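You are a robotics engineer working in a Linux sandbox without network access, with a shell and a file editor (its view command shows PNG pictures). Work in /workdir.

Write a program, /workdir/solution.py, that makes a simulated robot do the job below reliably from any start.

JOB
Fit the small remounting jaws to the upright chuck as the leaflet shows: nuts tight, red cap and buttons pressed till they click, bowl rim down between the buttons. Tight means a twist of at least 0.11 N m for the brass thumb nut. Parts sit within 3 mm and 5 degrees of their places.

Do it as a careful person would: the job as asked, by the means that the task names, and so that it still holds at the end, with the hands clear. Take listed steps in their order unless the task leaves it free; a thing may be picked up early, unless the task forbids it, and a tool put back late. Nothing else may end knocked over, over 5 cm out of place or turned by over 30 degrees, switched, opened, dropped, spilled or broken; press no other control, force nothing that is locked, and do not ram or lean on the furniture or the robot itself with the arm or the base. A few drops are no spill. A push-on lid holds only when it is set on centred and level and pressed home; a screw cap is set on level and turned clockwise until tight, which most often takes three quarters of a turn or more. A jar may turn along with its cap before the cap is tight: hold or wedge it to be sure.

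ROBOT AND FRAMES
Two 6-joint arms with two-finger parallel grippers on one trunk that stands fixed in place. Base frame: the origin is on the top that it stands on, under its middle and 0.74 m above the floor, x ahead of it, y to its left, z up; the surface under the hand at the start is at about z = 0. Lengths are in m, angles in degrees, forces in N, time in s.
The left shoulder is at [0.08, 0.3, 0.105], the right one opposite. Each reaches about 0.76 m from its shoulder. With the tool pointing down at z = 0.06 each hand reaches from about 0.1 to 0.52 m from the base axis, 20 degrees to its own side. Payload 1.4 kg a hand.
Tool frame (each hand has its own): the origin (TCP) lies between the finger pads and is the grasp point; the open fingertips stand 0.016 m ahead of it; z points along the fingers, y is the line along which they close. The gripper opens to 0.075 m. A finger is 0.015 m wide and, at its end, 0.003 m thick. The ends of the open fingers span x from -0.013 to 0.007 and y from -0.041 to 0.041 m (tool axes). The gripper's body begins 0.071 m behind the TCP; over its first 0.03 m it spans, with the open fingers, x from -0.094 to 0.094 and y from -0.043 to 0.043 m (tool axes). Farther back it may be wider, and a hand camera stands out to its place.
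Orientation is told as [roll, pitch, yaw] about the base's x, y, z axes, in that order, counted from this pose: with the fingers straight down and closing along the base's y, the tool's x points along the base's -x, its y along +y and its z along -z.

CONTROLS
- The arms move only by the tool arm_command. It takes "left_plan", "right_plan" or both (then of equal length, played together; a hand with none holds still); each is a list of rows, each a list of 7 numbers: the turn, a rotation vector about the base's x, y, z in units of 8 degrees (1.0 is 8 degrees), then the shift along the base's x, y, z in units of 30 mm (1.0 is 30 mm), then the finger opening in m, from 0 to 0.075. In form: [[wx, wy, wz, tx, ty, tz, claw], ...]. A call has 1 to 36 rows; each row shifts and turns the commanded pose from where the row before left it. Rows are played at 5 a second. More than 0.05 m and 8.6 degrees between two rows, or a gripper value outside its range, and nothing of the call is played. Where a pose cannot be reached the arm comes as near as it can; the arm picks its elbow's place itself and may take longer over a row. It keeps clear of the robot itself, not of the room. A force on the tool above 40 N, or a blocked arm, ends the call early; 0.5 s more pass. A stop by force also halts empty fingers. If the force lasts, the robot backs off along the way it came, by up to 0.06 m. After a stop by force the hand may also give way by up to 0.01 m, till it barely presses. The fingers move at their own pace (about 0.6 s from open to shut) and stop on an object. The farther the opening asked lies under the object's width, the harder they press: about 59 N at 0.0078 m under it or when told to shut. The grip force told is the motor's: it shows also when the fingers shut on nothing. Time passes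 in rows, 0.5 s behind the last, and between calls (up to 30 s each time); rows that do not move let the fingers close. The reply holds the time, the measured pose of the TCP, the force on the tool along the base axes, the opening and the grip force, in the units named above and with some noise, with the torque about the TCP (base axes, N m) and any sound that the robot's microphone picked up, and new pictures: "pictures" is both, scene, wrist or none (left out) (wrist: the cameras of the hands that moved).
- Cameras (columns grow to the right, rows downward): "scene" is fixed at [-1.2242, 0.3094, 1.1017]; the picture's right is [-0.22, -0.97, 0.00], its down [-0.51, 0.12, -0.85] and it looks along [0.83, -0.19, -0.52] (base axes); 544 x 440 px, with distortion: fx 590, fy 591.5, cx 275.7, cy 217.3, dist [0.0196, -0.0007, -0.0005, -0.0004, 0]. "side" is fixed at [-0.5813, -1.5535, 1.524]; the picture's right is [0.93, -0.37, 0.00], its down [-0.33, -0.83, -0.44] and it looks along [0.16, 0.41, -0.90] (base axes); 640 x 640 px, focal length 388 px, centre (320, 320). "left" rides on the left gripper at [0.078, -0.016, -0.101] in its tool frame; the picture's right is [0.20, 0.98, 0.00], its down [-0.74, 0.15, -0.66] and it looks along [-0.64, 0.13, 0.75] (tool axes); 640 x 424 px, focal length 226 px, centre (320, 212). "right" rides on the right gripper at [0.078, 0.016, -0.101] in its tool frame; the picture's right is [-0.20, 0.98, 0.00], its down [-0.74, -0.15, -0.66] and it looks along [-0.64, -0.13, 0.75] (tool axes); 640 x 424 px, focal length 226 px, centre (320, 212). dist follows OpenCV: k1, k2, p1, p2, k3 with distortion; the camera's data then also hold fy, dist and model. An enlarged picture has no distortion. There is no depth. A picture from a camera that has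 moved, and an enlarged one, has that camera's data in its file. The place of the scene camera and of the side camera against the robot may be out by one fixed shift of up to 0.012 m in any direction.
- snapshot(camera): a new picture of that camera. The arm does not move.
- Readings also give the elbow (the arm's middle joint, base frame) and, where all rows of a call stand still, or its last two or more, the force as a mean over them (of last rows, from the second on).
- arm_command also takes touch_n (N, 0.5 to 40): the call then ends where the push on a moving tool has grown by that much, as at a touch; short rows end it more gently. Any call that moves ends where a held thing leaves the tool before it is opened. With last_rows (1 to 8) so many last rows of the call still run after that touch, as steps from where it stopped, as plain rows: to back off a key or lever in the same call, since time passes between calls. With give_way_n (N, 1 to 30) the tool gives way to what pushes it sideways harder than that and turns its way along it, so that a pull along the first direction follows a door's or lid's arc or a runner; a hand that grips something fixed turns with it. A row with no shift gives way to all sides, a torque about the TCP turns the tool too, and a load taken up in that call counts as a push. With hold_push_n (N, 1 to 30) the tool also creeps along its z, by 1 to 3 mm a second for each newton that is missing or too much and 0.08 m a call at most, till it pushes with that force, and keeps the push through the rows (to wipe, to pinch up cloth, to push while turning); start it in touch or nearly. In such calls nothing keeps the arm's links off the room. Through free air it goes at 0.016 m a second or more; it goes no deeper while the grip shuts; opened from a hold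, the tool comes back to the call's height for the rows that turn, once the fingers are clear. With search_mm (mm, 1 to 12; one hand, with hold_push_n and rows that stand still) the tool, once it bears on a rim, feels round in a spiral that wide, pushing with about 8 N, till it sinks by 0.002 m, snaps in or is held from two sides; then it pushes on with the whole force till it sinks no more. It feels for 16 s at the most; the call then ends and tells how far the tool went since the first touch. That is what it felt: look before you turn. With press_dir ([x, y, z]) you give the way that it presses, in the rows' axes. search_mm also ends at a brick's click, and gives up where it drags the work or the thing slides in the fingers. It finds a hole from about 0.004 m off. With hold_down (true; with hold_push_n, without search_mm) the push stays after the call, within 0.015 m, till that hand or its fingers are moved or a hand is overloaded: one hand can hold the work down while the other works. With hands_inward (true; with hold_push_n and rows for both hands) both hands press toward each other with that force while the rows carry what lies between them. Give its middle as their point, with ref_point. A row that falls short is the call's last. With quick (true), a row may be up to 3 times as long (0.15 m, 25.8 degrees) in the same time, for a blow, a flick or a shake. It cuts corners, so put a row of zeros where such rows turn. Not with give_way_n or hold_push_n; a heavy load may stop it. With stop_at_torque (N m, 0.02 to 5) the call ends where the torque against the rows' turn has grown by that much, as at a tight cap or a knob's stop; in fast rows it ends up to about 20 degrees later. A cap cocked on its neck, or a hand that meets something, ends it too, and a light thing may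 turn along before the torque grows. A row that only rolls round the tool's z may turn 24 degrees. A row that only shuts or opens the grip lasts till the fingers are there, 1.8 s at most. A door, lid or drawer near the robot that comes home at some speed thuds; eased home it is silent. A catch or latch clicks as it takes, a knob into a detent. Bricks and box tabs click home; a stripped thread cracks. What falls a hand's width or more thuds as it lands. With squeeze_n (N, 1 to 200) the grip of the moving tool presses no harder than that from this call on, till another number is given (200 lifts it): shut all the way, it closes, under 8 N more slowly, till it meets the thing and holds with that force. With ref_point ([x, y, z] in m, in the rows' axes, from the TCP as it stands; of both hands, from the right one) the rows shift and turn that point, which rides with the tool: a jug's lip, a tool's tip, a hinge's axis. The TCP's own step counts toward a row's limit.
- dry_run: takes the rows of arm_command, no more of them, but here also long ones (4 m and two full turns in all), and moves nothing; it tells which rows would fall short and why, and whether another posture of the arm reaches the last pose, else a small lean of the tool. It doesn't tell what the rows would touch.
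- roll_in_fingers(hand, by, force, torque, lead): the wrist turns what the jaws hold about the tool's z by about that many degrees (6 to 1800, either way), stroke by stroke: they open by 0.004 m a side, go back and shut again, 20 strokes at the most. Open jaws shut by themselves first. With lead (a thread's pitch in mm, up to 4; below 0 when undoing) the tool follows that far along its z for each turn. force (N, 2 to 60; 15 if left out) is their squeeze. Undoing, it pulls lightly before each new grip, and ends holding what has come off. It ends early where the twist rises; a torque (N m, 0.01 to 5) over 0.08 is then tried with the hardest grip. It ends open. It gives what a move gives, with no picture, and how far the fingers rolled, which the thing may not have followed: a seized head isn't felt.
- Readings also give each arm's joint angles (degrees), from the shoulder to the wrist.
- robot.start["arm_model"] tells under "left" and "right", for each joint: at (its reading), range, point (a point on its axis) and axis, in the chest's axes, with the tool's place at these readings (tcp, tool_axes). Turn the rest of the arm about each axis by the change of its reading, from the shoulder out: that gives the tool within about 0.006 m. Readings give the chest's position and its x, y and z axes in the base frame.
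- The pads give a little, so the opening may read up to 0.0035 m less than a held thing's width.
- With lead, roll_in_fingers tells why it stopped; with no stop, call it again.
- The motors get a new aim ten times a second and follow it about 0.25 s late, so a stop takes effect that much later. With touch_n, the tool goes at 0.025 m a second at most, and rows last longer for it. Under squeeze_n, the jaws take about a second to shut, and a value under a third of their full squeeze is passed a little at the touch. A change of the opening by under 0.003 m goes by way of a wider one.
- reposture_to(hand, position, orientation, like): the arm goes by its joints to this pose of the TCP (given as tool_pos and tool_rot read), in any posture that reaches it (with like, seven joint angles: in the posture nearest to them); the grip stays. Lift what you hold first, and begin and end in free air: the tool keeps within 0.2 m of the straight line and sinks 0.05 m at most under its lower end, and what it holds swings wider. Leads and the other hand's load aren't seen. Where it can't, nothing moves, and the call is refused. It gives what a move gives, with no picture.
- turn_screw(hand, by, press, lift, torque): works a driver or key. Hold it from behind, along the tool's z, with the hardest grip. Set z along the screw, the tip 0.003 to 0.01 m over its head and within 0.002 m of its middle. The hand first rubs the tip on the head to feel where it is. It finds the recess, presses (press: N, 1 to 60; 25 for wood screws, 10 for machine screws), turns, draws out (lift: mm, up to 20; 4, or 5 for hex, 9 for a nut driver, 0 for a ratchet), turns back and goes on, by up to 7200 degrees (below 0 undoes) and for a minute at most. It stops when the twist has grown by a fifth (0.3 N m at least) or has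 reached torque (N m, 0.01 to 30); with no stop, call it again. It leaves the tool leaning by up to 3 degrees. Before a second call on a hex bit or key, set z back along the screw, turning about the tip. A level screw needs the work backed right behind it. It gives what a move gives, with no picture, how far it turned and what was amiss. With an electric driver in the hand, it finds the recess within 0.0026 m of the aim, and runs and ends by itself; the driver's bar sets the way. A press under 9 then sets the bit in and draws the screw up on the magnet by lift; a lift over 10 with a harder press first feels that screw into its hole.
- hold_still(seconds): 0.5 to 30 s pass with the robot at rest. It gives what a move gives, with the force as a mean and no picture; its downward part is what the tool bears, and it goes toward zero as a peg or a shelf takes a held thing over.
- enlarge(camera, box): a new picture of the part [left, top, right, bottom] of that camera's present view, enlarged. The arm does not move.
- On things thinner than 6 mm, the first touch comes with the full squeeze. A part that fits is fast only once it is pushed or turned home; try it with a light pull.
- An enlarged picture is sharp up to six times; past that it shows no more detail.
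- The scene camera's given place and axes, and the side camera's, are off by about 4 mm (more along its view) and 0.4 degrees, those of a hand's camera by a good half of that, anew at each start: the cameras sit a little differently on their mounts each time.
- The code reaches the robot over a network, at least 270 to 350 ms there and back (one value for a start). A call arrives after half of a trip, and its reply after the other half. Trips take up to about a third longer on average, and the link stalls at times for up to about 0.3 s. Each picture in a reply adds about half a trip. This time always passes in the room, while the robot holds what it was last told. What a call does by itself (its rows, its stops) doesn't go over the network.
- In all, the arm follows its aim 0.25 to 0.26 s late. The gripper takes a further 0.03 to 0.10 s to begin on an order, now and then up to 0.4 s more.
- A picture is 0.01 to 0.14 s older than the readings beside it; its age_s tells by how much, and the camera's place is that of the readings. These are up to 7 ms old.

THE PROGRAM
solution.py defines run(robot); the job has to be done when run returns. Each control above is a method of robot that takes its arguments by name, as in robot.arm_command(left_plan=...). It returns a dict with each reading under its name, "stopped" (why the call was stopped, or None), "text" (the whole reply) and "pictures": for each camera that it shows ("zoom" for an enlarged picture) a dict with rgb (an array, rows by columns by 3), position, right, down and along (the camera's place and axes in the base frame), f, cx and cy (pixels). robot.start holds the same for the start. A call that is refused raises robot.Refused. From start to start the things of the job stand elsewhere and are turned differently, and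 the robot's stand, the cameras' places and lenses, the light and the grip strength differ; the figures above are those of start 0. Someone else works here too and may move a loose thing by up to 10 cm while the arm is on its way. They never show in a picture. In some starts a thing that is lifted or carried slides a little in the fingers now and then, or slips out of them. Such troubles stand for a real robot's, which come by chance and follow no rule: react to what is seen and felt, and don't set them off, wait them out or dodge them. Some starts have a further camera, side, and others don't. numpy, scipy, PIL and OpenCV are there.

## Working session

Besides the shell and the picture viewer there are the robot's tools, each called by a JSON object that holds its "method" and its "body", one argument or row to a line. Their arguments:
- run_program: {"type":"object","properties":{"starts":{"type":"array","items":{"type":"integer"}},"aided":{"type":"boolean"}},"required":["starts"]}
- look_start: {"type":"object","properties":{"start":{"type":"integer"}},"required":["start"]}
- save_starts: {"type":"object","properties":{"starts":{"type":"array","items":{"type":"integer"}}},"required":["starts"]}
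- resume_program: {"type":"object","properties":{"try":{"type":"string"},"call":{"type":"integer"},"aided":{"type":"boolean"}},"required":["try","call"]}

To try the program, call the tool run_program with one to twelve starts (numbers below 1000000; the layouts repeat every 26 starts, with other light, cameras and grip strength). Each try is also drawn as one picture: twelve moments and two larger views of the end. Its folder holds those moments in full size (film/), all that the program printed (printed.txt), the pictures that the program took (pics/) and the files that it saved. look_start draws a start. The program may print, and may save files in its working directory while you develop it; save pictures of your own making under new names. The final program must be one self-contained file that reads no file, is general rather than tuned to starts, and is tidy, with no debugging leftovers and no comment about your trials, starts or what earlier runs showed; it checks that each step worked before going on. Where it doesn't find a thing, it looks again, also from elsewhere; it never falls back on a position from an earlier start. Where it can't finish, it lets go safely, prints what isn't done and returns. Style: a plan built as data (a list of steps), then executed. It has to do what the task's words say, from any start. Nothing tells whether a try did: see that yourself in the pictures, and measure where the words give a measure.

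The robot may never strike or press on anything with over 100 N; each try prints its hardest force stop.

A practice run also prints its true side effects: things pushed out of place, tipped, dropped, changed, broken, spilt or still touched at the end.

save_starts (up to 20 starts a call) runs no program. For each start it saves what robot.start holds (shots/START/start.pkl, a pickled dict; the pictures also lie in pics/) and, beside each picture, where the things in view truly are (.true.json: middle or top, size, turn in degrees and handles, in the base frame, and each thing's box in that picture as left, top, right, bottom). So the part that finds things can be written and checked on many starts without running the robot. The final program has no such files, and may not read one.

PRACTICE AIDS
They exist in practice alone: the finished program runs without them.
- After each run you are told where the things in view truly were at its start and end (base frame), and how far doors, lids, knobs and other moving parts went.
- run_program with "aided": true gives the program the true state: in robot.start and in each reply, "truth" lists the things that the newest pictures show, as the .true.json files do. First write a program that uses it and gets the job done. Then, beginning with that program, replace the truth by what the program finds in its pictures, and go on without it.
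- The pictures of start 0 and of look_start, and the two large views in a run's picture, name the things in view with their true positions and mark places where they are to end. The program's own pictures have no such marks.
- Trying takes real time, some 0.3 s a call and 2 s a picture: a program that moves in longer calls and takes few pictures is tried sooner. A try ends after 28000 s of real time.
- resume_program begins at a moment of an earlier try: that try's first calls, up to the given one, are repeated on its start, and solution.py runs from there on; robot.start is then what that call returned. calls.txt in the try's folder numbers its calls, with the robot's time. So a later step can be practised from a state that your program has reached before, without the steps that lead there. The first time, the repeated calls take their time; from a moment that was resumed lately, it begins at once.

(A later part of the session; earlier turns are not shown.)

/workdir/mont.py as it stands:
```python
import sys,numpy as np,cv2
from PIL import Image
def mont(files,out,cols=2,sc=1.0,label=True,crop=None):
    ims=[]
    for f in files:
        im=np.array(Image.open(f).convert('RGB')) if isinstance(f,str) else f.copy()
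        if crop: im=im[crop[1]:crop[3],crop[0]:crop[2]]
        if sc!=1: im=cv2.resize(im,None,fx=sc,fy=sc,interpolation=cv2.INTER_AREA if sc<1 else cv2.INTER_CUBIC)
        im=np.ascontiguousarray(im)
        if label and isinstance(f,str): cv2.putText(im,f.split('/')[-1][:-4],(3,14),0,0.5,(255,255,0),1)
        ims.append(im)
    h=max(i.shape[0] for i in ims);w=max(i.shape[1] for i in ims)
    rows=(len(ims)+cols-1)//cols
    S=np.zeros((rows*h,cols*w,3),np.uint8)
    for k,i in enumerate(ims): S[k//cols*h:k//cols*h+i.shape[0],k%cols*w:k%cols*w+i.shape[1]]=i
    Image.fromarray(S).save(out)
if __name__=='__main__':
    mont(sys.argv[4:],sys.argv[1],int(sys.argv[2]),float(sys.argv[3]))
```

View /workdir/v/a.png

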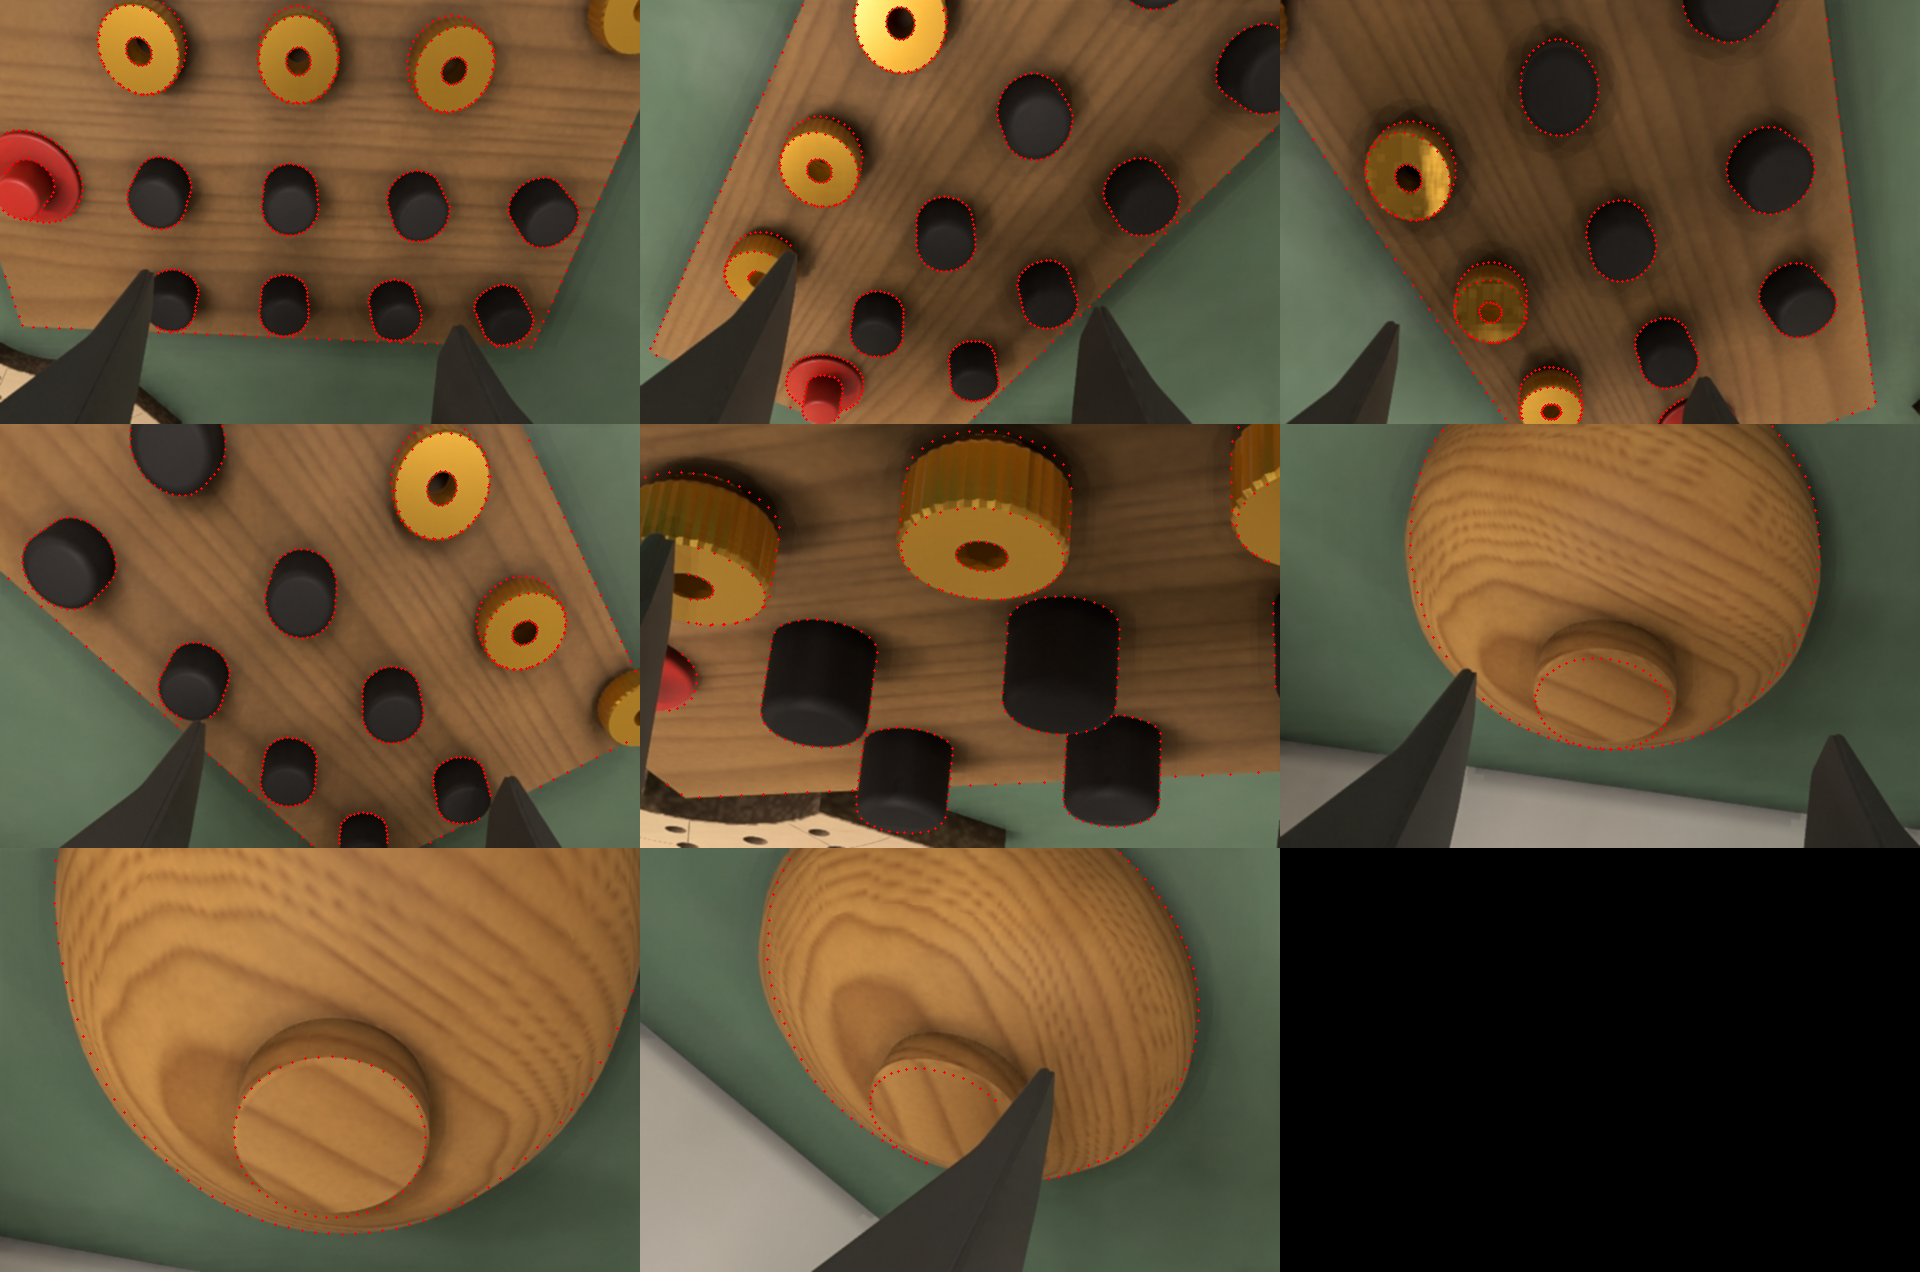

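```bash
cd /workdir; ls; wc -l src/*.py; cat src/a_core.py
```

```text
dev.py
devv.py
g1.py
g2.py
g3.py
g4.py
g5.py
k1.py
lay.py
mont.py
pics
runs
sheet.py
shots
solution.py
src
start0
v
  168 src/a_core.py
  229 src/b_shapes.py
  152 src/c_vision.py
   32 src/x0.py
   60 src/x1.py
  641 total
"""Fit the small remounting jaws to the upright chuck, as the leaflet shows.

Everything is found with the two wrist cameras: the known shapes of the parts are
fitted to the edges in the pictures. The same fits tell where the hand truly is,
which the soft arms' own readings do not.
"""
import itertools
from collections import namedtuple

import cv2
import numpy as np
from scipy import ndimage
from scipy.spatial import ConvexHull
from scipy.spatial.transform import Rotation

MM = 1e-3
DEG = np.pi / 180
HANDS = ("left", "right")


# ---------------------------------------------------------------- poses

def shift(x=0.0, y=0.0, z=0.0):
    T = np.eye(4)
    T[:3, 3] = x, y, z
    return T


def turn(axis, angle):
    c, s = np.cos(angle), np.sin(angle)
    j, k = (axis + 1) % 3, (axis + 2) % 3
    T = np.eye(4)
    T[j, j] = T[k, k] = c
    T[k, j], T[j, k] = s, -s
    return T


def level(x, y, z, yaw=0.0):
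    return shift(x, y, z) @ turn(2, yaw)


def twist(v):
    """The pose made of a rotation vector v[:3] and a shift v[3:]."""
    T = shift(*v[3:])
    T[:3, :3] = cv2.Rodrigues(np.array(v[:3], float))[0]
    return T


def inv(T):
    U = np.eye(4)
    U[:3, :3] = T[:3, :3].T
    U[:3, 3] = -T[:3, :3].T @ T[:3, 3]
    return U


def carry(T, points):
    return np.asarray(points) @ T[:3, :3].T + T[:3, 3]


def gap(A, B):
    """The turn and the shift, in base axes, that take pose A to pose B."""
    spin = Rotation.from_matrix(B[:3, :3] @ A[:3, :3].T).as_rotvec()
    return np.r_[spin, B[:3, 3] - A[:3, 3]]


def moved(T, v):
    """Pose T turned by v[:3] about its own origin and shifted by v[3:], in base axes."""
    U = T.copy()
    U[:3, :3] = twist(v)[:3, :3] @ T[:3, :3]
    U[:3, 3] += v[3:]
    return U


def raised(T, height):
    return shift(z=height) @ T


def heading(T):
    return np.arctan2(T[1, 0], T[0, 0])


def lean(T):
    return np.arccos(np.clip(T[2, 2], -1, 1))


def apart(A, B):
    return np.linalg.norm(A[:2, 3] - B[:2, 3])


def wrap(angle, period=2 * np.pi):
    return (angle + period / 2) % period - period / 2


def unit(v):
    v = np.asarray(v, float)
    return v / np.maximum(np.linalg.norm(v, axis=-1, keepdims=True), 1e-12)


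norm = np.linalg.norm
DOWN = np.diag([-1.0, 1.0, -1.0, 1.0])


# ---------------------------------------------------------------- the arm's links

SHOULDER_OUT, UPPER_ARM, FOREARM, WRIST_DROP = 0.02, 0.264, (0.245, 0.06), 0.074
WRIST_TO_TOOL = shift(-0.044, 0, -0.1663) @ DOWN
JOINT_AXES = (2, 1, 1, 1, 0, 2)
LINKS = (np.eye(4), shift(SHOULDER_OUT), shift(z=UPPER_ARM), shift(FOREARM[0], 0, FOREARM[1]),
         shift(z=-WRIST_DROP), np.eye(4))
JOINT_LOW = np.array([-140, -80, -70, -170, -80, -114]) * DEG
JOINT_HIGH = np.array([140, 110, 78, -5, 80, 114]) * DEG


def joint_frames(foot, q):
    T, frames = shift(*foot), []
    for link, axis, angle in zip(LINKS, JOINT_AXES, q):
        T = T @ link @ turn(axis, angle)
        frames.append(T)
    return frames


def tool_pose(foot, q):
    return joint_frames(foot, q)[-1] @ WRIST_TO_TOOL


def jacobian(foot, q):
    """Turn and shift of the tool (base axes) for each joint's turn."""
    frames = joint_frames(foot, q)
    tcp = (frames[-1] @ WRIST_TO_TOOL)[:3, 3]
    axes = np.array([T[:3, axis] for T, axis in zip(frames, JOINT_AXES)])
    return np.c_[axes, np.cross(axes, tcp - np.array([T[:3, 3] for T in frames]))].T


def joint_angles(foot, T):
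    """The elbow-up joint angles for a tool pose, or None if it is too far."""
    W = T @ inv(WRIST_TO_TOOL)
    p = W[:3, 3] - foot
    swing = np.arctan2(p[1], p[0])
    M = turn(2, -swing)[:3, :3] @ W[:3, :3]
    pitch = np.arctan2(M[0, 2], M[2, 2])
    r = np.hypot(p[0], p[1]) - SHOULDER_OUT + WRIST_DROP * np.sin(pitch)
    z = p[2] + WRIST_DROP * np.cos(pitch)
    a, b = UPPER_ARM, np.hypot(*FOREARM)
    c = (r * r + z * z - a * a - b * b) / (2 * a * b)
    if abs(c) > 1:
        return None
    bend = np.arccos(c)
    shoulder = np.arctan2(r, z) - np.arctan2(b * np.sin(bend), a + b * np.cos(bend))
    elbow = bend - np.arctan2(*FOREARM)
    return np.array([swing, shoulder, elbow, pitch - shoulder - elbow,
                     -np.arcsin(np.clip(M[1, 2], -1, 1)), np.arctan2(M[1, 0], M[1, 1])])


def joint_room(q):
    """How far the joint that is nearest to its end still is from it."""
    return -1.0 if q is None else min((q - JOINT_LOW).min(), (JOINT_HIGH - q).min())


def nominal_camera(hand):
    side = 1 if hand == "right" else -1
    along = unit([-0.6433, -0.1327 * side, 0.754])
    right = np.array([-0.202 * side, 0.9794, 0])
    right = unit(right - along * (right @ along))
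    T = shift(0.0786, 0.016 * side, -0.1)
    T[:3, :3] = np.c_[right, np.cross(along, right), along]
    return T
```

```bash
cd /workdir; cat src/b_shapes.py; cat src/c_vision.py; cat devv.py
```

```text
# ---------------------------------------------------------------- shapes

# How the colour changes across an edge, going toward its inner side.
ANY = np.zeros(3)
LIGHT = unit([1.0, 0.5, 0.0])
DARK = -LIGHT
WARM = unit([1.0, -1.0, 0.0])
YELLOW = unit([1.0, 0.6, -1.6])
BLUE = unit([-0.3, -0.7, 1.0])
GREY = unit([0.0, -1.0, 0.3])

Edges = namedtuple("Edges", "points tangents inward colours")


def join(edges):
    return Edges(*(np.vstack(part) for part in zip(*edges)))


def ring(radius, z, angles, centre=(0, 0)):
    return np.c_[centre[0] + radius * np.cos(angles), centre[1] + radius * np.sin(angles), z + 0 * angles]


def arc_edge(radius, z, colour, count, centre=(0, 0), middle=0.0, span=np.pi):
    angles = middle + span * ((np.arange(count) + 0.5) * 2 / count - 1)
    out = ring(1, 0, angles)
    return Edges(ring(radius, z, angles, centre), np.cross([0, 0, 1], out), -out, np.tile(colour, (count, 1)))


def line_edge(a, b, inward, colour, count):
    a, b = np.asarray(a, float), np.asarray(b, float)
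    points = a + (b - a) * ((np.arange(count) + 0.5) / count)[:, None]
    return Edges(points, *(np.tile(v, (count, 1)) for v in (unit(b - a), unit(inward), colour)))


def lathe(profile, centre=(0, 0), sides=48):
    """Points on a turned body with this profile of (radius, height) in mm."""
    angles = np.arange(sides) * 2 * np.pi / sides
    return np.vstack([ring(r * MM, z * MM, angles, centre) for r, z in profile])


def box(x, y, z):
    return np.array(list(itertools.product(x, y, z))) * MM


class Solid:
    """A convex piece. With a colour, its outline is used for fitting."""

    def __init__(self, points, colour=None, count=40, coarse=None):
        self.points, self.colour, self.count = points, colour, count
        self.centre = (points.min(0) + points.max(0)) / 2
        self.radius = norm(points - self.centre, axis=1).max()
        hull = ConvexHull(points if coarse is None else points[::coarse])
        self.planes = np.unique(hull.equations.round(6), axis=0)

    def outline(self, eye):
        """The edge that the piece shows against what lies behind it."""
        ahead = unit(self.centre - eye)
        across = unit(np.cross(ahead, np.eye(3)[np.argmin(abs(ahead))]))
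        rays = self.points - eye
        flat = rays @ np.c_[across, np.cross(ahead, across)] / (rays @ ahead)[:, None]
        order = cv2.convexHull(flat.astype(np.float32), returnPoints=False).ravel()
        order = np.r_[order, order[0]]
        run = np.r_[0, np.cumsum(norm(np.diff(flat[order], axis=0), axis=1))]
        at = (np.arange(self.count) + 0.5) * run[-1] / self.count
        i = np.searchsorted(run, at) - 1
        a, b = self.points[order[i]], self.points[order[i + 1]]
        points = a + (b - a) * ((at - run[i]) / (run[i + 1] - run[i]))[:, None]
        return Edges(points, unit(b - a), unit(self.centre - points), np.tile(self.colour, (self.count, 1)))

    def hides(self, eye, points, margin):
        """Which points lie behind the piece, grown by the margin."""
        rays = points - eye
        length = norm(rays, axis=1)
        miss = norm(np.cross(rays, self.centre - eye), axis=1) / length
        near = np.flatnonzero(miss < self.radius + abs(margin))
        hidden = np.zeros(len(points), bool)
        if len(near):
            outside = self.planes[:, :3] @ eye + self.planes[:, 3] - margin
            slope = rays[near] @ self.planes[:, :3].T
            cut = -outside / np.where(abs(slope) < 1e-12, 1e-12, slope)
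            enter = np.where(slope < 0, cut, 0).max(1)
            leave = np.where(slope >= 0, cut, 1).min(1)
            hidden[near] = (enter < leave) & ((1 - enter) * length[near] > 3 * max(margin, 0))
        return hidden

    def clearance(self, points):
        return (points @ self.planes[:, :3].T + self.planes[:, 3]).max(1)


class Shape:
    def __init__(self, solids, marks=()):
        self.solids = solids
        self.marks = [join(marks)] if marks else []

    def edges(self, eye):
        parts = self.marks + [s.outline(eye) for s in self.solids if s.colour is not None]
        edges = join(parts)
        return Edges(*(a[~self.hides(eye, edges.points, -0.4 * MM)] for a in edges))

    def hides(self, eye, points, margin):
        return np.any([s.hides(eye, points, margin) for s in self.solids], axis=0)


class Thing:
    def __init__(self, name, shape, pose):
        self.name, self.shape, self.pose = name, shape, pose

    def edges(self, eye):
        e, R = self.shape.edges(carry(inv(self.pose), eye)), self.pose[:3, :3]
        return Edges(carry(self.pose, e.points), e.tangents @ R.T, e.inward @ R.T, e.colours)

    def hides(self, eye, points, margin):
        back = inv(self.pose)
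        return self.shape.hides(carry(back, eye), carry(back, points), margin)

    def clearance(self, points):
        local = carry(inv(self.pose), points)
        return min(s.clearance(local).min() for s in self.shape.solids)


# The parts. A part's origin is on its axis, in the face that it sits on;
# a quarter's is on the chuck's axis, with x along its middle line.
CHUCK_TOP, BORE_DEPTH, STUD_HEIGHT = 74 * MM, 8 * MM, 17 * MM
STUD_RADIUS, PIN_RADIUS, PIN_ANGLE = 46 * MM, 43.5 * MM, 27 * DEG
INNER, OUTER, PLY = 34 * MM, 92 * MM, 12 * MM
BUTTON_RADIUS, BUTTON_ANGLE = 80 * MM, 22.5 * DEG
BOARD_TOP, BOARD_PITCH = 18 * MM, 42 * MM


def polar(radius, angle):
    return radius * np.cos(angle), radius * np.sin(angle)


def quarter_shape():
    holes = [(polar(STUD_RADIUS, 0), 3.2 * MM)]
    for side in (1, -1):
        holes.append((polar(PIN_RADIUS, side * PIN_ANGLE), 2.67 * MM))
        holes += [(polar(r * MM, side * BUTTON_ANGLE), 2.88 * MM) for r in (56, 68, 80)]
    marks = [arc_edge(r, PLY, DARK, 10, centre) for centre, r in holes]
    marks += [arc_edge(OUTER, PLY, LIGHT, 40, span=43 * DEG), arc_edge(INNER, PLY, DARK, 16, span=41 * DEG)]
    for side in (1, -1):
        along, inward = unit([1, side, 0]), unit([1, -side, 0])
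        start = inward * 0.64 * MM + [0, 0, PLY]
        marks.append(line_edge(start + along * 36 * MM, start + along * 90 * MM, inward, LIGHT, 18))
    wedges = [np.vstack([ring(r, z, a + np.linspace(-15, 15, 4) * DEG) for r in (INNER, OUTER) for z in (0, PLY)])
              for a in (-29.5 * DEG, 0, 29.5 * DEG)]
    return Shape([Solid(w) for w in wedges], marks)


def chuck_shape():
    marks = [arc_edge(11.05 * MM, -BORE_DEPTH, ANY, 24)]
    solids = [Solid(lathe([(52, -64), (52, -9)], sides=16))]
    for angle in np.arange(4) * 90 * DEG:
        marks += [arc_edge(52.5 * MM, 0, ANY, 22, middle=angle, span=42 * DEG),
                  arc_edge(18 * MM, 0, ANY, 8, middle=angle, span=36 * DEG)]
        along, across = ring(1, 0, np.array([45, 135]) * DEG + angle)
        for side in (1, -1):
            start = across * side * 1.5 * MM
            marks.append(line_edge(start + along * 21 * MM, start + along * 50 * MM, across, ANY, 7))
        solids.append(Solid(lathe([(3, 2), (3, 16.4), (2.5, 17)], polar(STUD_RADIUS, angle), 16), LIGHT, 14))
        solids += [Solid(lathe([(2.5, 0), (2.5, 7), (1.5, 8)], polar(PIN_RADIUS, angle + a), 8))
                   for a in (PIN_ANGLE, -PIN_ANGLE)]
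    return Shape(solids, marks)


def button_shape(r=9.0, h=16.0, rounding=2.5):
    top = [(r - rounding * (1 - np.cos(a)), h - rounding * (1 - np.sin(a))) for a in np.linspace(0, 90, 4) * DEG]
    return Shape([Solid(lathe([(r, 0)] + top), DARK, 44, 4)])


def nut_shape(r=10.8, low=3.0, high=13.0, face=10.3, bore=3.3):
    return Shape([Solid(lathe([(r, low), (r, high), (face, 14)]), YELLOW, 44, 4)],
                 [arc_edge(bore * MM, 14 * MM, DARK, 20), arc_edge(face * MM, 14 * MM, LIGHT, 30)])


def cap_shape(r=15.0, thick=3.0, knob=7.0, h=17.0):
    return Shape([Solid(lathe([(r, 0), (r, thick - 0.5), (r - 0.5, thick)]), WARM, 48, 4),
                  Solid(lathe([(knob, thick), (knob, h - 1), (knob - 1, h)]), ANY, 30, 4)])


def bowl_shape(*radii):
    radii = radii or (70, 68, 63, 54, 42, 28, 20)
    profile = list(zip(radii[:6], (0, 12, 24, 36, 45, 51)))
    foot = radii[6]
    return Shape([Solid(lathe(profile), WARM, 110, 4), Solid(lathe([(foot, 51), (foot, 63)], sides=16))],
                 [arc_edge(foot * MM, 63 * MM, ANY, 50)])


def board_shape(x=105.0, y=63.0):
    return Shape([Solid(box((-x, x), (-y, y), (0, BOARD_TOP / MM)), WARM, 150)])


def plate_shape(half=62.0, top=10.0, screw=52.0, head=4.0):
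    return Shape([Solid(box((-half, half), (-half, half), (0, top)), BLUE, 100)],
                 [arc_edge(head * MM, top * MM, LIGHT, 10, (x * screw * MM, y * screw * MM))
                  for x in (1, -1) for y in (1, -1)])


QUARTER, CHUCK, BUTTON, NUT = quarter_shape(), chuck_shape(), button_shape(), nut_shape()
CAP, BOWL, BOARD, PLATE = cap_shape(), bowl_shape(), board_shape(), plate_shape()

# One finger's corners in mm, in tool axes, with y counted from its pad.
FINGER = np.array([[7.5, -0.5, 14.0], [-7.2, -0.1, 15.4], [-39.5, 1.3, -22.2],
                   [5.8, 3.6, 12.0], [5.7, 7.5, -10.0], [6.5, 17.9, -37.0]])


def finger_shape(side):
    tip = [[7.5, -0.5, 14], [-7.2, -0.5, 15.4], [6, 3.6, 14], [-7.2, 3, 15.4]]
    waist = [[7, 0, -10], [-29, 0, -10], [6, 7.5, -10], [-29, 5, -10]]
    root = [[7, 1, -62], [-74, 1, -62], [7, 28, -62], [-74, 28, -62]]
    mirror = np.array([1, side, 1]) * MM
    corners = FINGER * mirror
    spans = ((0, 1, [0, 0, -1], 5), (1, 2, [1, 0, 0], 16), (3, 4, [0, -side, 0], 12), (4, 5, [0, -side, 0], 12))
    marks = [line_edge(0.85 * corners[a] + 0.15 * corners[b], 0.15 * corners[a] + 0.85 * corners[b], inward, DARK, n)
             for a, b, inward, n in spans]
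    end = corners[0] + [0, side * 1.6 * MM, 0]
    marks.append(line_edge(end - [0, 0.4 * MM, 0], end + [0, 0.4 * MM, 0], [0, 0, -1], DARK, 3))
    return Shape([Solid(np.array(tip + waist) * mirror), Solid(np.array(waist + root) * mirror)], marks)


FINGERS = {side: finger_shape(side) for side in (1, -1)}
PALM = Shape([Solid(box((-94, 7), (-48, 48), (-105, -60)))])


def gripper(tool, opening):
    fingers = [Thing("finger", FINGERS[side], tool @ shift(y=side * opening / 2)) for side in (1, -1)]
    return fingers + [Thing("palm", PALM, tool)]


# ---------------------------------------------------------------- fitting shapes to pictures

class Picture:
    def __init__(self, data):
        self.rgb = cv2.GaussianBlur(np.asarray(data["rgb"], np.float32), (0, 0), 0.6)
        self.f = data["f"]
        self.centre = np.array([data["cx"], data["cy"]]) - 0.5
        self.size = np.array(self.rgb.shape[1::-1])

    def project(self, camera, points):
        local = (points - camera[:3, 3]) @ camera[:3, :3]
        return self.centre + self.f * local[..., :2] / np.maximum(local[..., 2:], 1e-3)

    def inside(self, pixels, border=2):
        return np.all((pixels > border) & (pixels < self.size - 1 - border), axis=-1)

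    def sample(self, pixels, image=None):
        pixels = np.clip(pixels, -1e4, 1e4).astype(np.float32)
        return cv2.remap(self.rgb if image is None else image, pixels[..., 0], pixels[..., 1],
                         cv2.INTER_LINEAR, borderMode=cv2.BORDER_REPLICATE)

    def normals(self, camera, edges):
        """Where the edge points show, and the direction across each toward its inner side."""
        pixels = self.project(camera, edges.points)
        along = unit(self.project(camera, edges.points + 1e-4 * edges.tangents) - pixels)
        across = along[:, ::-1] * [1, -1]
        inner = self.project(camera, edges.points + 1e-4 * edges.inward) - pixels
        return pixels, across * np.where((inner * across).sum(1) < 0, -1, 1)[:, None]

    def find_edges(self, pixels, across, colours, reach):
        """For each point: how far across it the best edge lies, and that edge's contrast."""
        step = 0.5 if reach < 8 else 1.0
        offsets = np.arange(-np.ceil(reach / step) - 3, np.ceil(reach / step) + 4) * step
        line = pixels[:, None] + across[:, None] * offsets[:, None]
        aside = (across[:, ::-1] * [1, -1])[:, None]
        values = sum(self.sample(line + k * aside) for k in (-1, 0, 1)) / 3
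        slope = ndimage.gaussian_filter1d(values, 0.7 / step, axis=1, order=1, mode="nearest") / step
        strength = contrast(slope, colours[:, None])
        peak = (strength[:, 1:-1] >= strength[:, :-2]) & (strength[:, 1:-1] > strength[:, 2:])
        nearness = np.exp(-0.7 * (offsets[1:-1] / reach) ** 2) * (abs(offsets[1:-1]) <= reach)
        merit = np.sqrt(np.maximum(strength[:, 1:-1], 0)) * peak * nearness
        rows, best = np.arange(len(pixels)), merit.argmax(1) + 1
        before, top, after = (strength[rows, best + k] for k in (-1, 0, 1))
        fine = np.clip(0.5 * (before - after) / np.minimum(before - 2 * top + after, -1e-6), -1, 1)
        return offsets[best] + step * fine, top * (merit.max(1) > 0)


def contrast(slope, colours):
    signed = (slope * colours).sum(-1)
    return np.where(np.any(colours != 0, axis=-1), signed, norm(slope, axis=-1) * 0.7)


def visible_edges(camera, things, others, margin=1.0 * MM):
    """The things' edges that nothing hides, and the index of the thing that each belongs to."""
    eye, parts, owners = camera[:3, 3], [], []
    for index, thing in enumerate(things):
        edges = thing.edges(eye)
        parts.append(edges)
        owners.append(np.full(len(edges.points), index))
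    edges, owners = join(parts), np.concatenate(owners)
    shown = (edges.points - eye) @ camera[:3, 2] > 0.02
    for index, thing in enumerate(things):
        if len(things) > 1:
            shown &= ~(thing.hides(eye, edges.points, 0.3 * MM) & (owners != index))
    for other in others:
        shown &= ~other.hides(eye, edges.points, margin)
    return Edges(*(a[shown] for a in edges)), owners[shown]


Fit = namedtuple("Fit", "change quality count spread shares")
NO_FIT = Fit(np.eye(4), 0.0, 0, np.eye(6), np.zeros(0))
FAINT = 1.6


def fit(pictures, camera, things, others, pivot, doubt, reaches=(4, 2.5, 1.5, 0.8), start=None):
    """The rigid change that brings the things onto the edges in the pictures.

    doubt holds the expected size of the change: turns about and shifts along the
    pivot's axes. reaches says how far the edges are sought in each round, in mm.
    """
    x = np.zeros(6) if start is None else np.array(start, float)
    prior = np.diag(1 / np.maximum(doubt, 1e-7) ** 2)

    def seen_from():
        return pivot @ inv(twist(x)) @ inv(pivot) @ camera

    for reach in reaches:
        view = seen_from()
        back = view @ inv(camera)
        hiding = [Thing(o.name, o.shape, back @ o.pose) for o in others]
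        edges, owners = visible_edges(view, things, hiding, max(1.0, reach / 2) * MM)
        rounds, free = [], np.ones(len(owners), bool)
        for picture in sorted(pictures, key=lambda p: -p.f):
            pixels, across = picture.normals(view, edges)
            scale = picture.f / np.maximum((edges.points - view[:3, 3]) @ view[:3, 2], 0.02)
            use = free & picture.inside(pixels, 4)
            if use.sum() < 3:
                continue
            free &= ~use
            span = max(1.5, reach * MM * np.median(scale[use]))
            offset, strength = picture.find_edges(pixels[use], across[use], edges.colours[use], span)
            noise = np.hypot(0.25, max(0.1, reach / 6) * MM * scale[use])
            rounds.append((picture, carry(inv(pivot), edges.points[use]), pixels[use] + across[use] * offset[:, None],
                           across[use], np.clip(strength / FAINT - 1, 0, 3) / 3, noise, owners[use]))
        if not rounds:
            return NO_FIT
        for _ in range(5):
            information, pull, good = prior.copy(), -prior @ x, []
            for picture, points, found, across, trust, noise, _ in rounds:
                to_camera = inv(camera) @ pivot
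                turned = points @ twist(x)[:3, :3].T
                local = carry(to_camera, turned + x[3:])
                error = ((picture.centre + picture.f * local[:, :2] / local[:, 2:] - found) * across).sum(1)
                push = np.c_[across, -(across * local[:, :2]).sum(1) / local[:, 2]] * picture.f / local[:, 2:]
                push = push @ to_camera[:3, :3]
                rows = np.c_[np.cross(turned, push), push]
                weight = trust / (1 + (error / noise / 1.5) ** 2) ** 2 / noise ** 2 / 4
                information += (rows * weight[:, None]).T @ rows
                pull -= rows.T @ (weight * error)
                good.append((abs(error) < 2 * noise) & (trust > 0))
            x += np.linalg.solve(information, pull)
    good, owners = np.concatenate(good), np.concatenate([r[-1] for r in rounds])
    shares = np.bincount(owners, good, len(things)) / np.maximum(np.bincount(owners, None, len(things)), 8)
    return Fit(pivot @ twist(x) @ inv(pivot), good.mean(), int(good.sum()), np.linalg.inv(information), shares)


def scan(picture, camera, things, others, pivot, extent, step, yaws=(0.0,)):
    """The shift in the pivot's plane and the turn about its z at which the things' edges match best."""
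    distance = max(norm(pivot[:3, 3] - camera[:3, 3]), 0.05)
    blurred = cv2.GaussianBlur(picture.rgb, (0, 0), max(0.5, 0.4 * step * picture.f / distance))
    slopes = [cv2.Sobel(blurred, cv2.CV_32F, 1 - k, k) / 8 for k in (0, 1)]
    ticks = np.arange(-np.ceil(extent / step), np.ceil(extent / step) + 1) * step
    grid = np.array([(x, y, 0) for x in ticks for y in ticks if np.hypot(x, y) <= extent + step])
    best = (-1.0, np.zeros(6))
    for yaw in yaws:
        change = pivot @ turn(2, yaw) @ inv(pivot)
        edges, _ = visible_edges(camera, [Thing(t.name, t.shape, change @ t.pose) for t in things], others)
        if len(edges.points) < 8:
            continue
        edges = Edges(*(a[::len(a) // 250 + 1] for a in edges))
        _, across = picture.normals(camera, edges)
        pixels = picture.project(camera, edges.points + (grid @ pivot[:3, :3].T)[:, None])
        slope = sum(picture.sample(pixels, slopes[k]) * across[:, k, None] for k in (0, 1))
        strength = np.clip(contrast(slope, edges.colours), 0, None)
        inside = picture.inside(pixels)
        score = (inside * strength / (strength + 4)).sum(1) / np.maximum(inside.sum(1), 0.6 * inside.sum(1).max() + 1)
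        i = score.argmax()
        if score[i] > best[0]:
            best = (score[i], np.r_[0, 0, yaw, grid[i]])
    return best


exec(''.join(open('/workdir/src/'+f).read() for f in('a_core.py','b_shapes.py','c_vision.py')))
import pickle,glob,json
from mont import mont
from scipy.optimize import least_squares
np.set_printoptions(precision=2,suppress=True,linewidth=200)
def readpose(r,h):
    T=shift(*r[h+'_tool_pos']);T[:3,:3]=Rotation.from_euler('xyz',r[h+'_tool_rot'],degrees=True).as_matrix();return T@DOWN
def draw(pic,camera,things,others=(),col=(255,0,0),im=None):
    im=np.clip(pic.rgb,0,255).astype(np.uint8).copy() if im is None else im
    e,_=visible_edges(camera,things,others)
    for u in pic.project(camera,e.points):
        if pic.inside(u): im[int(round(u[1])),int(round(u[0]))]=col;cv2.circle(im,(int(round(u[0])),int(round(u[1]))),1 if pic.f>300 else 0,col,-1)
    return im
def truth(s):
    T={}
    for f in glob.glob(f'/workdir/shots/{s}/pics/*.true.json'):
        for t in json.load(open(f))['things']: T[(t['name'],tuple(t['centre']))]=t
    return list(T.values())
```

```bash
cd /workdir; cat src/x1.py; cat solution.py | tail -60; cat mont.py; ls runs; ls runs/008_start3; ls start0 start0/pics
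```

```text
import numpy as np, pickle, time
from scipy.spatial.transform import Rotation as Rot
np.set_printoptions(precision=2,suppress=True,linewidth=200)
R0=np.diag([-1.,1,-1])
def rpy(a): return Rot.from_euler('xyz',a,degrees=True).as_matrix()@R0
def pose(p,R):
    T=np.eye(4);T[:3,:3]=R;T[:3,3]=p;return T
def rot(i,a):
    c,s=np.cos(a),np.sin(a);T=np.eye(4);j,k=(i+1)%3,(i+2)%3;T[j,j]=T[k,k]=c;T[k,j]=s;T[j,k]=-s;return T
def tr(*p):
    T=np.eye(4);T[:3,3]=p;return T
def fk(h,q):
    y=.3 if h=='left' else -.3
    return tr(.06,y,.105)@rot(2,q[0])@tr(.02,0,0)@rot(1,q[1])@tr(0,0,.264)@rot(1,q[2])@tr(.245,0,.06)@rot(1,q[3])@tr(0,0,-.074)@rot(0,q[4])@rot(2,q[5])@pose([-.044,0,-.1663],R0)
def toq(h,j):
    s=-1 if h=='left' else 1
    return np.radians([s*j[0],j[1],j[3]-90,j[4]-90,-s*(j[5]-90),-s*j[6]])
def ik(h,T):
    y=.3 if h=='left' else -.3
    W=T@np.linalg.inv(pose([-.044,0,-.1663],R0));p=W[:3,3]-[.06,y,.105]
    q1=np.arctan2(p[1],p[0]);M=rot(2,-q1)[:3,:3]@W[:3,:3]
    q5=-np.arcsin(M[1,2]);ph=np.arctan2(M[0,2],M[2,2]);q6=np.arctan2(M[1,0],M[1,1])
    r=np.hypot(p[0],p[1])-.02+.074*np.sin(ph);z=p[2]+.074*np.cos(ph)
    a,b=.264,np.hypot(.245,.06);c=(r*r+z*z-a*a-b*b)/(2*a*b)
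    if abs(c)>1: return None
    e=np.arccos(c);q2=np.arctan2(r,z)-np.arctan2(b*np.sin(e),a+b*np.cos(e));q3=e-np.arctan2(.245,.06)
    return np.array([q1,q2,q3,ph-q2-q3,q5,q6])
H=('left','right')
class B:
    def __init__(s,robot):
        s.r=robot;s.last=robot.start;s.cmd={h:s.T(h) for h in H};s.g={h:.075 for h in H}
    def T(s,h): return pose(s.last[h+'_tool_pos'],rpy(s.last[h+'_tool_rot']))
    def q(s,h): return ik(h,s.T(h))
    def play(s,plans,**k):
        a={}
        for h,Ts in plans.items():
            rows=[]
            for T in Ts:
                c=s.cmd[h];rows.append([float(x) for x in np.r_[Rot.from_matrix(T[:3,:3]@c[:3,:3].T).as_rotvec(degrees=True)/8,(T[:3,3]-c[:3,3])/.03,s.g[h]]]);s.cmd[h]=T
            a[h+'_plan']=rows
        s.last=s.r.arm_command(**a,**k)
        for x in s.last['text'].split('\n'):
            if 'reach' in x or 'stopped' in x: print('!!',x)
        return s.last
    def goq(s,qs,still=1,**k):
        q0={h:ik(h,s.cmd[h]) for h in qs}
        n=1
        for h in qs:
            for n_ in range(n,36):
                Ts=[fk(h,q0[h]+(qs[h]-q0[h])*i/n_) for i in range(n_+1)]
                if all(np.linalg.norm(a[:3,3]-b[:3,3])<.04 and Rot.from_matrix(a[:3,:3]@b[:3,:3].T).magnitude()<np.radians(8.2) for a,b in zip(Ts,Ts[1:])): break
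            n=n_
        return s.play({h:[fk(h,q0[h]+(qs[h]-q0[h])*min(1,i/n)) for i in range(1,n+1+still)] for h in qs},**k)
def zoom(b,h,P,half,cam=None):
    cam=cam or h
    c=b.pic[cam]; d=np.array(P)-c['position']; z=d@c['along'];H_,W_=c['rgb'].shape[:2]
    u=c['cx']+c['f']*(d@c['right'])/z; v=c['cy']+c['f']*(d@c['down'])/z
    hx=half;hy=half*H_/W_
    u=min(max(u,hx),W_-hx);v=min(max(v,hy),H_-hy)
    return b.r.enlarge(camera=cam,box=[int(u-hx),int(v-hy),int(u+hx),int(v+hy)])['pictures']['zoom']
    q1=np.arctan2(p[1],p[0]);M=rot(2,-q1)[:3,:3]@W[:3,:3]
    q5=-np.arcsin(M[1,2]);ph=np.arctan2(M[0,2],M[2,2]);q6=np.arctan2(M[1,0],M[1,1])
    r=np.hypot(p[0],p[1])-.02+.074*np.sin(ph);z=p[2]+.074*np.cos(ph)
    a,b=.264,np.hypot(.245,.06);c=(r*r+z*z-a*a-b*b)/(2*a*b)
    if abs(c)>1: return None
    e=np.arccos(c);q2=np.arctan2(r,z)-np.arctan2(b*np.sin(e),a+b*np.cos(e));q3=e-np.arctan2(.245,.06)
    return np.array([q1,q2,q3,ph-q2-q3,q5,q6])
H=('left','right')
class B:
    def __init__(s,robot):
        s.r=robot;s.last=robot.start;s.cmd={h:s.T(h) for h in H};s.g={h:.075 for h in H}
    def T(s,h): return pose(s.last[h+'_tool_pos'],rpy(s.last[h+'_tool_rot']))
    def q(s,h): return ik(h,s.T(h))
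    def play(s,plans,**k):
        a={}
        for h,Ts in plans.items():
            rows=[]
            for T in Ts:
                c=s.cmd[h];rows.append([float(x) for x in np.r_[Rot.from_matrix(T[:3,:3]@c[:3,:3].T).as_rotvec(degrees=True)/8,(T[:3,3]-c[:3,3])/.03,s.g[h]]]);s.cmd[h]=T
            a[h+'_plan']=rows
        s.last=s.r.arm_command(**a,**k)
        for x in s.last['text'].split('\n'):
            if 'reach' in x or 'stopped' in x: print('!!',x)
        return s.last
    def goq(s,qs,still=1,**k):
        q0={h:ik(h,s.cmd[h]) for h in qs}
        n=1
        for h in qs:
            for n_ in range(n,36):
                Ts=[fk(h,q0[h]+(qs[h]-q0[h])*i/n_) for i in range(n_+1)]
                if all(np.linalg.norm(a[:3,3]-b[:3,3])<.04 and Rot.from_matrix(a[:3,:3]@b[:3,:3].T).magnitude()<np.radians(8.2) for a,b in zip(Ts,Ts[1:])): break
            n=n_
        return s.play({h:[fk(h,q0[h]+(qs[h]-q0[h])*min(1,i/n)) for i in range(1,n+1+still)] for h in qs},**k)
def zoom(b,h,P,half,cam=None):
    cam=cam or h
    c=b.pic[cam]; d=np.array(P)-c['position']; z=d@c['along'];H_,W_=c['rgb'].shape[:2]
    u=c['cx']+c['f']*(d@c['right'])/z; v=c['cy']+c['f']*(d@c['down'])/z
    hx=half;hy=half*H_/W_
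    u=min(max(u,hx),W_-hx);v=min(max(v,hy),H_-hy)
    return b.r.enlarge(camera=cam,box=[int(u-hx),int(v-hy),int(u+hx),int(v+hy)])['pictures']['zoom']
def run(robot):
    b=B(robot);D=[];b.pic=dict(robot.start['pictures'])
    def go(h,p,a,tag,Z=(),pic='wrist'):
        r=b.goq({h:ik(h,pose(p,rpy(a)))},still=2,pictures=pic);b.pic.update(r['pictures'])
        D.append((tag,h,r,[zoom(b,h,*z) for z in Z]))
    for h,s in(('right',-1),('left',1)):
        p=[.25,.38*s,.10] if s>0 else [.22,-.2,.08]
        for g in(.075,.04,.02,.0):
            b.g[h]=g;go(h,p,[0,0,-50*s],'fing')
            D[-1][3].append(robot.enlarge(camera=h,box=[213,140,427,282])['pictures']['zoom'])
        b.g[h]=.075
    for yaw,p in((0,[.31,.17,.10]),(-60,[.3,.17,.08]),(-120,[.28,.16,.08]),(50,[.31,.2,.08])):
        go('left',p,[0,0,yaw],'board',[([.3,.18,.03],130),([.317,.084,.03],60),([.262,.161,.03],55)])
    go('left',[.25,.17,.06],[0,-25,-20],'board',[([.28,.16,.03],60),([.317,.084,.03],60)])
    for a,p in(([0,-15,0],[.5,.27,.12]),([0,-25,0],[.56,.27,.12]),([0,-10,60],[.45,.25,.12])):
        go('left',p,a,'bowl',[([.551,.264,.03],110)])
    go('left',[.3,.3,.13],[0,0,0],'park')
    for yaw in(0,90,135):
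        go('right',[.27,-.12,.14],[0,0,yaw],'grip',[([.27,-.12,.2],70,'scene'),([.27,-.12,.2],45,'side')],pic='both')
    pickle.dump(D,open('log.pkl','wb'))
import sys,numpy as np,cv2
from PIL import Image
def mont(files,out,cols=2,sc=1.0,label=True,crop=None):
    ims=[]
    for f in files:
        im=np.array(Image.open(f).convert('RGB')) if isinstance(f,str) else f.copy()
        if crop: im=im[crop[1]:crop[3],crop[0]:crop[2]]
        if sc!=1: im=cv2.resize(im,None,fx=sc,fy=sc,interpolation=cv2.INTER_AREA if sc<1 else cv2.INTER_CUBIC)
        im=np.ascontiguousarray(im)
        if label and isinstance(f,str): cv2.putText(im,f.split('/')[-1][:-4],(3,14),0,0.5,(255,255,0),1)
        ims.append(im)
    h=max(i.shape[0] for i in ims);w=max(i.shape[1] for i in ims)
    rows=(len(ims)+cols-1)//cols
    S=np.zeros((rows*h,cols*w,3),np.uint8)
    for k,i in enumerate(ims): S[k//cols*h:k//cols*h+i.shape[0],k%cols*w:k%cols*w+i.shape[1]]=i
    Image.fromarray(S).save(out)
if __name__=='__main__':
    mont(sys.argv[4:],sys.argv[1],int(sys.argv[2]),float(sys.argv[3]))
002_start1
004_start3
005_start3
006_start3
006_start8
007_start11
007_start14
007_start16
007_start2
007_start23
007_start9
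008_start3
calls.txt
film
film.png
log.pkl
pics
printed.txt
solution.py
start0:
pics

start0/pics:
000_left.json
000_left.png
000_right.json
000_right.png
000_scene.json
000_scene.png
000_side.json
000_side.png
```

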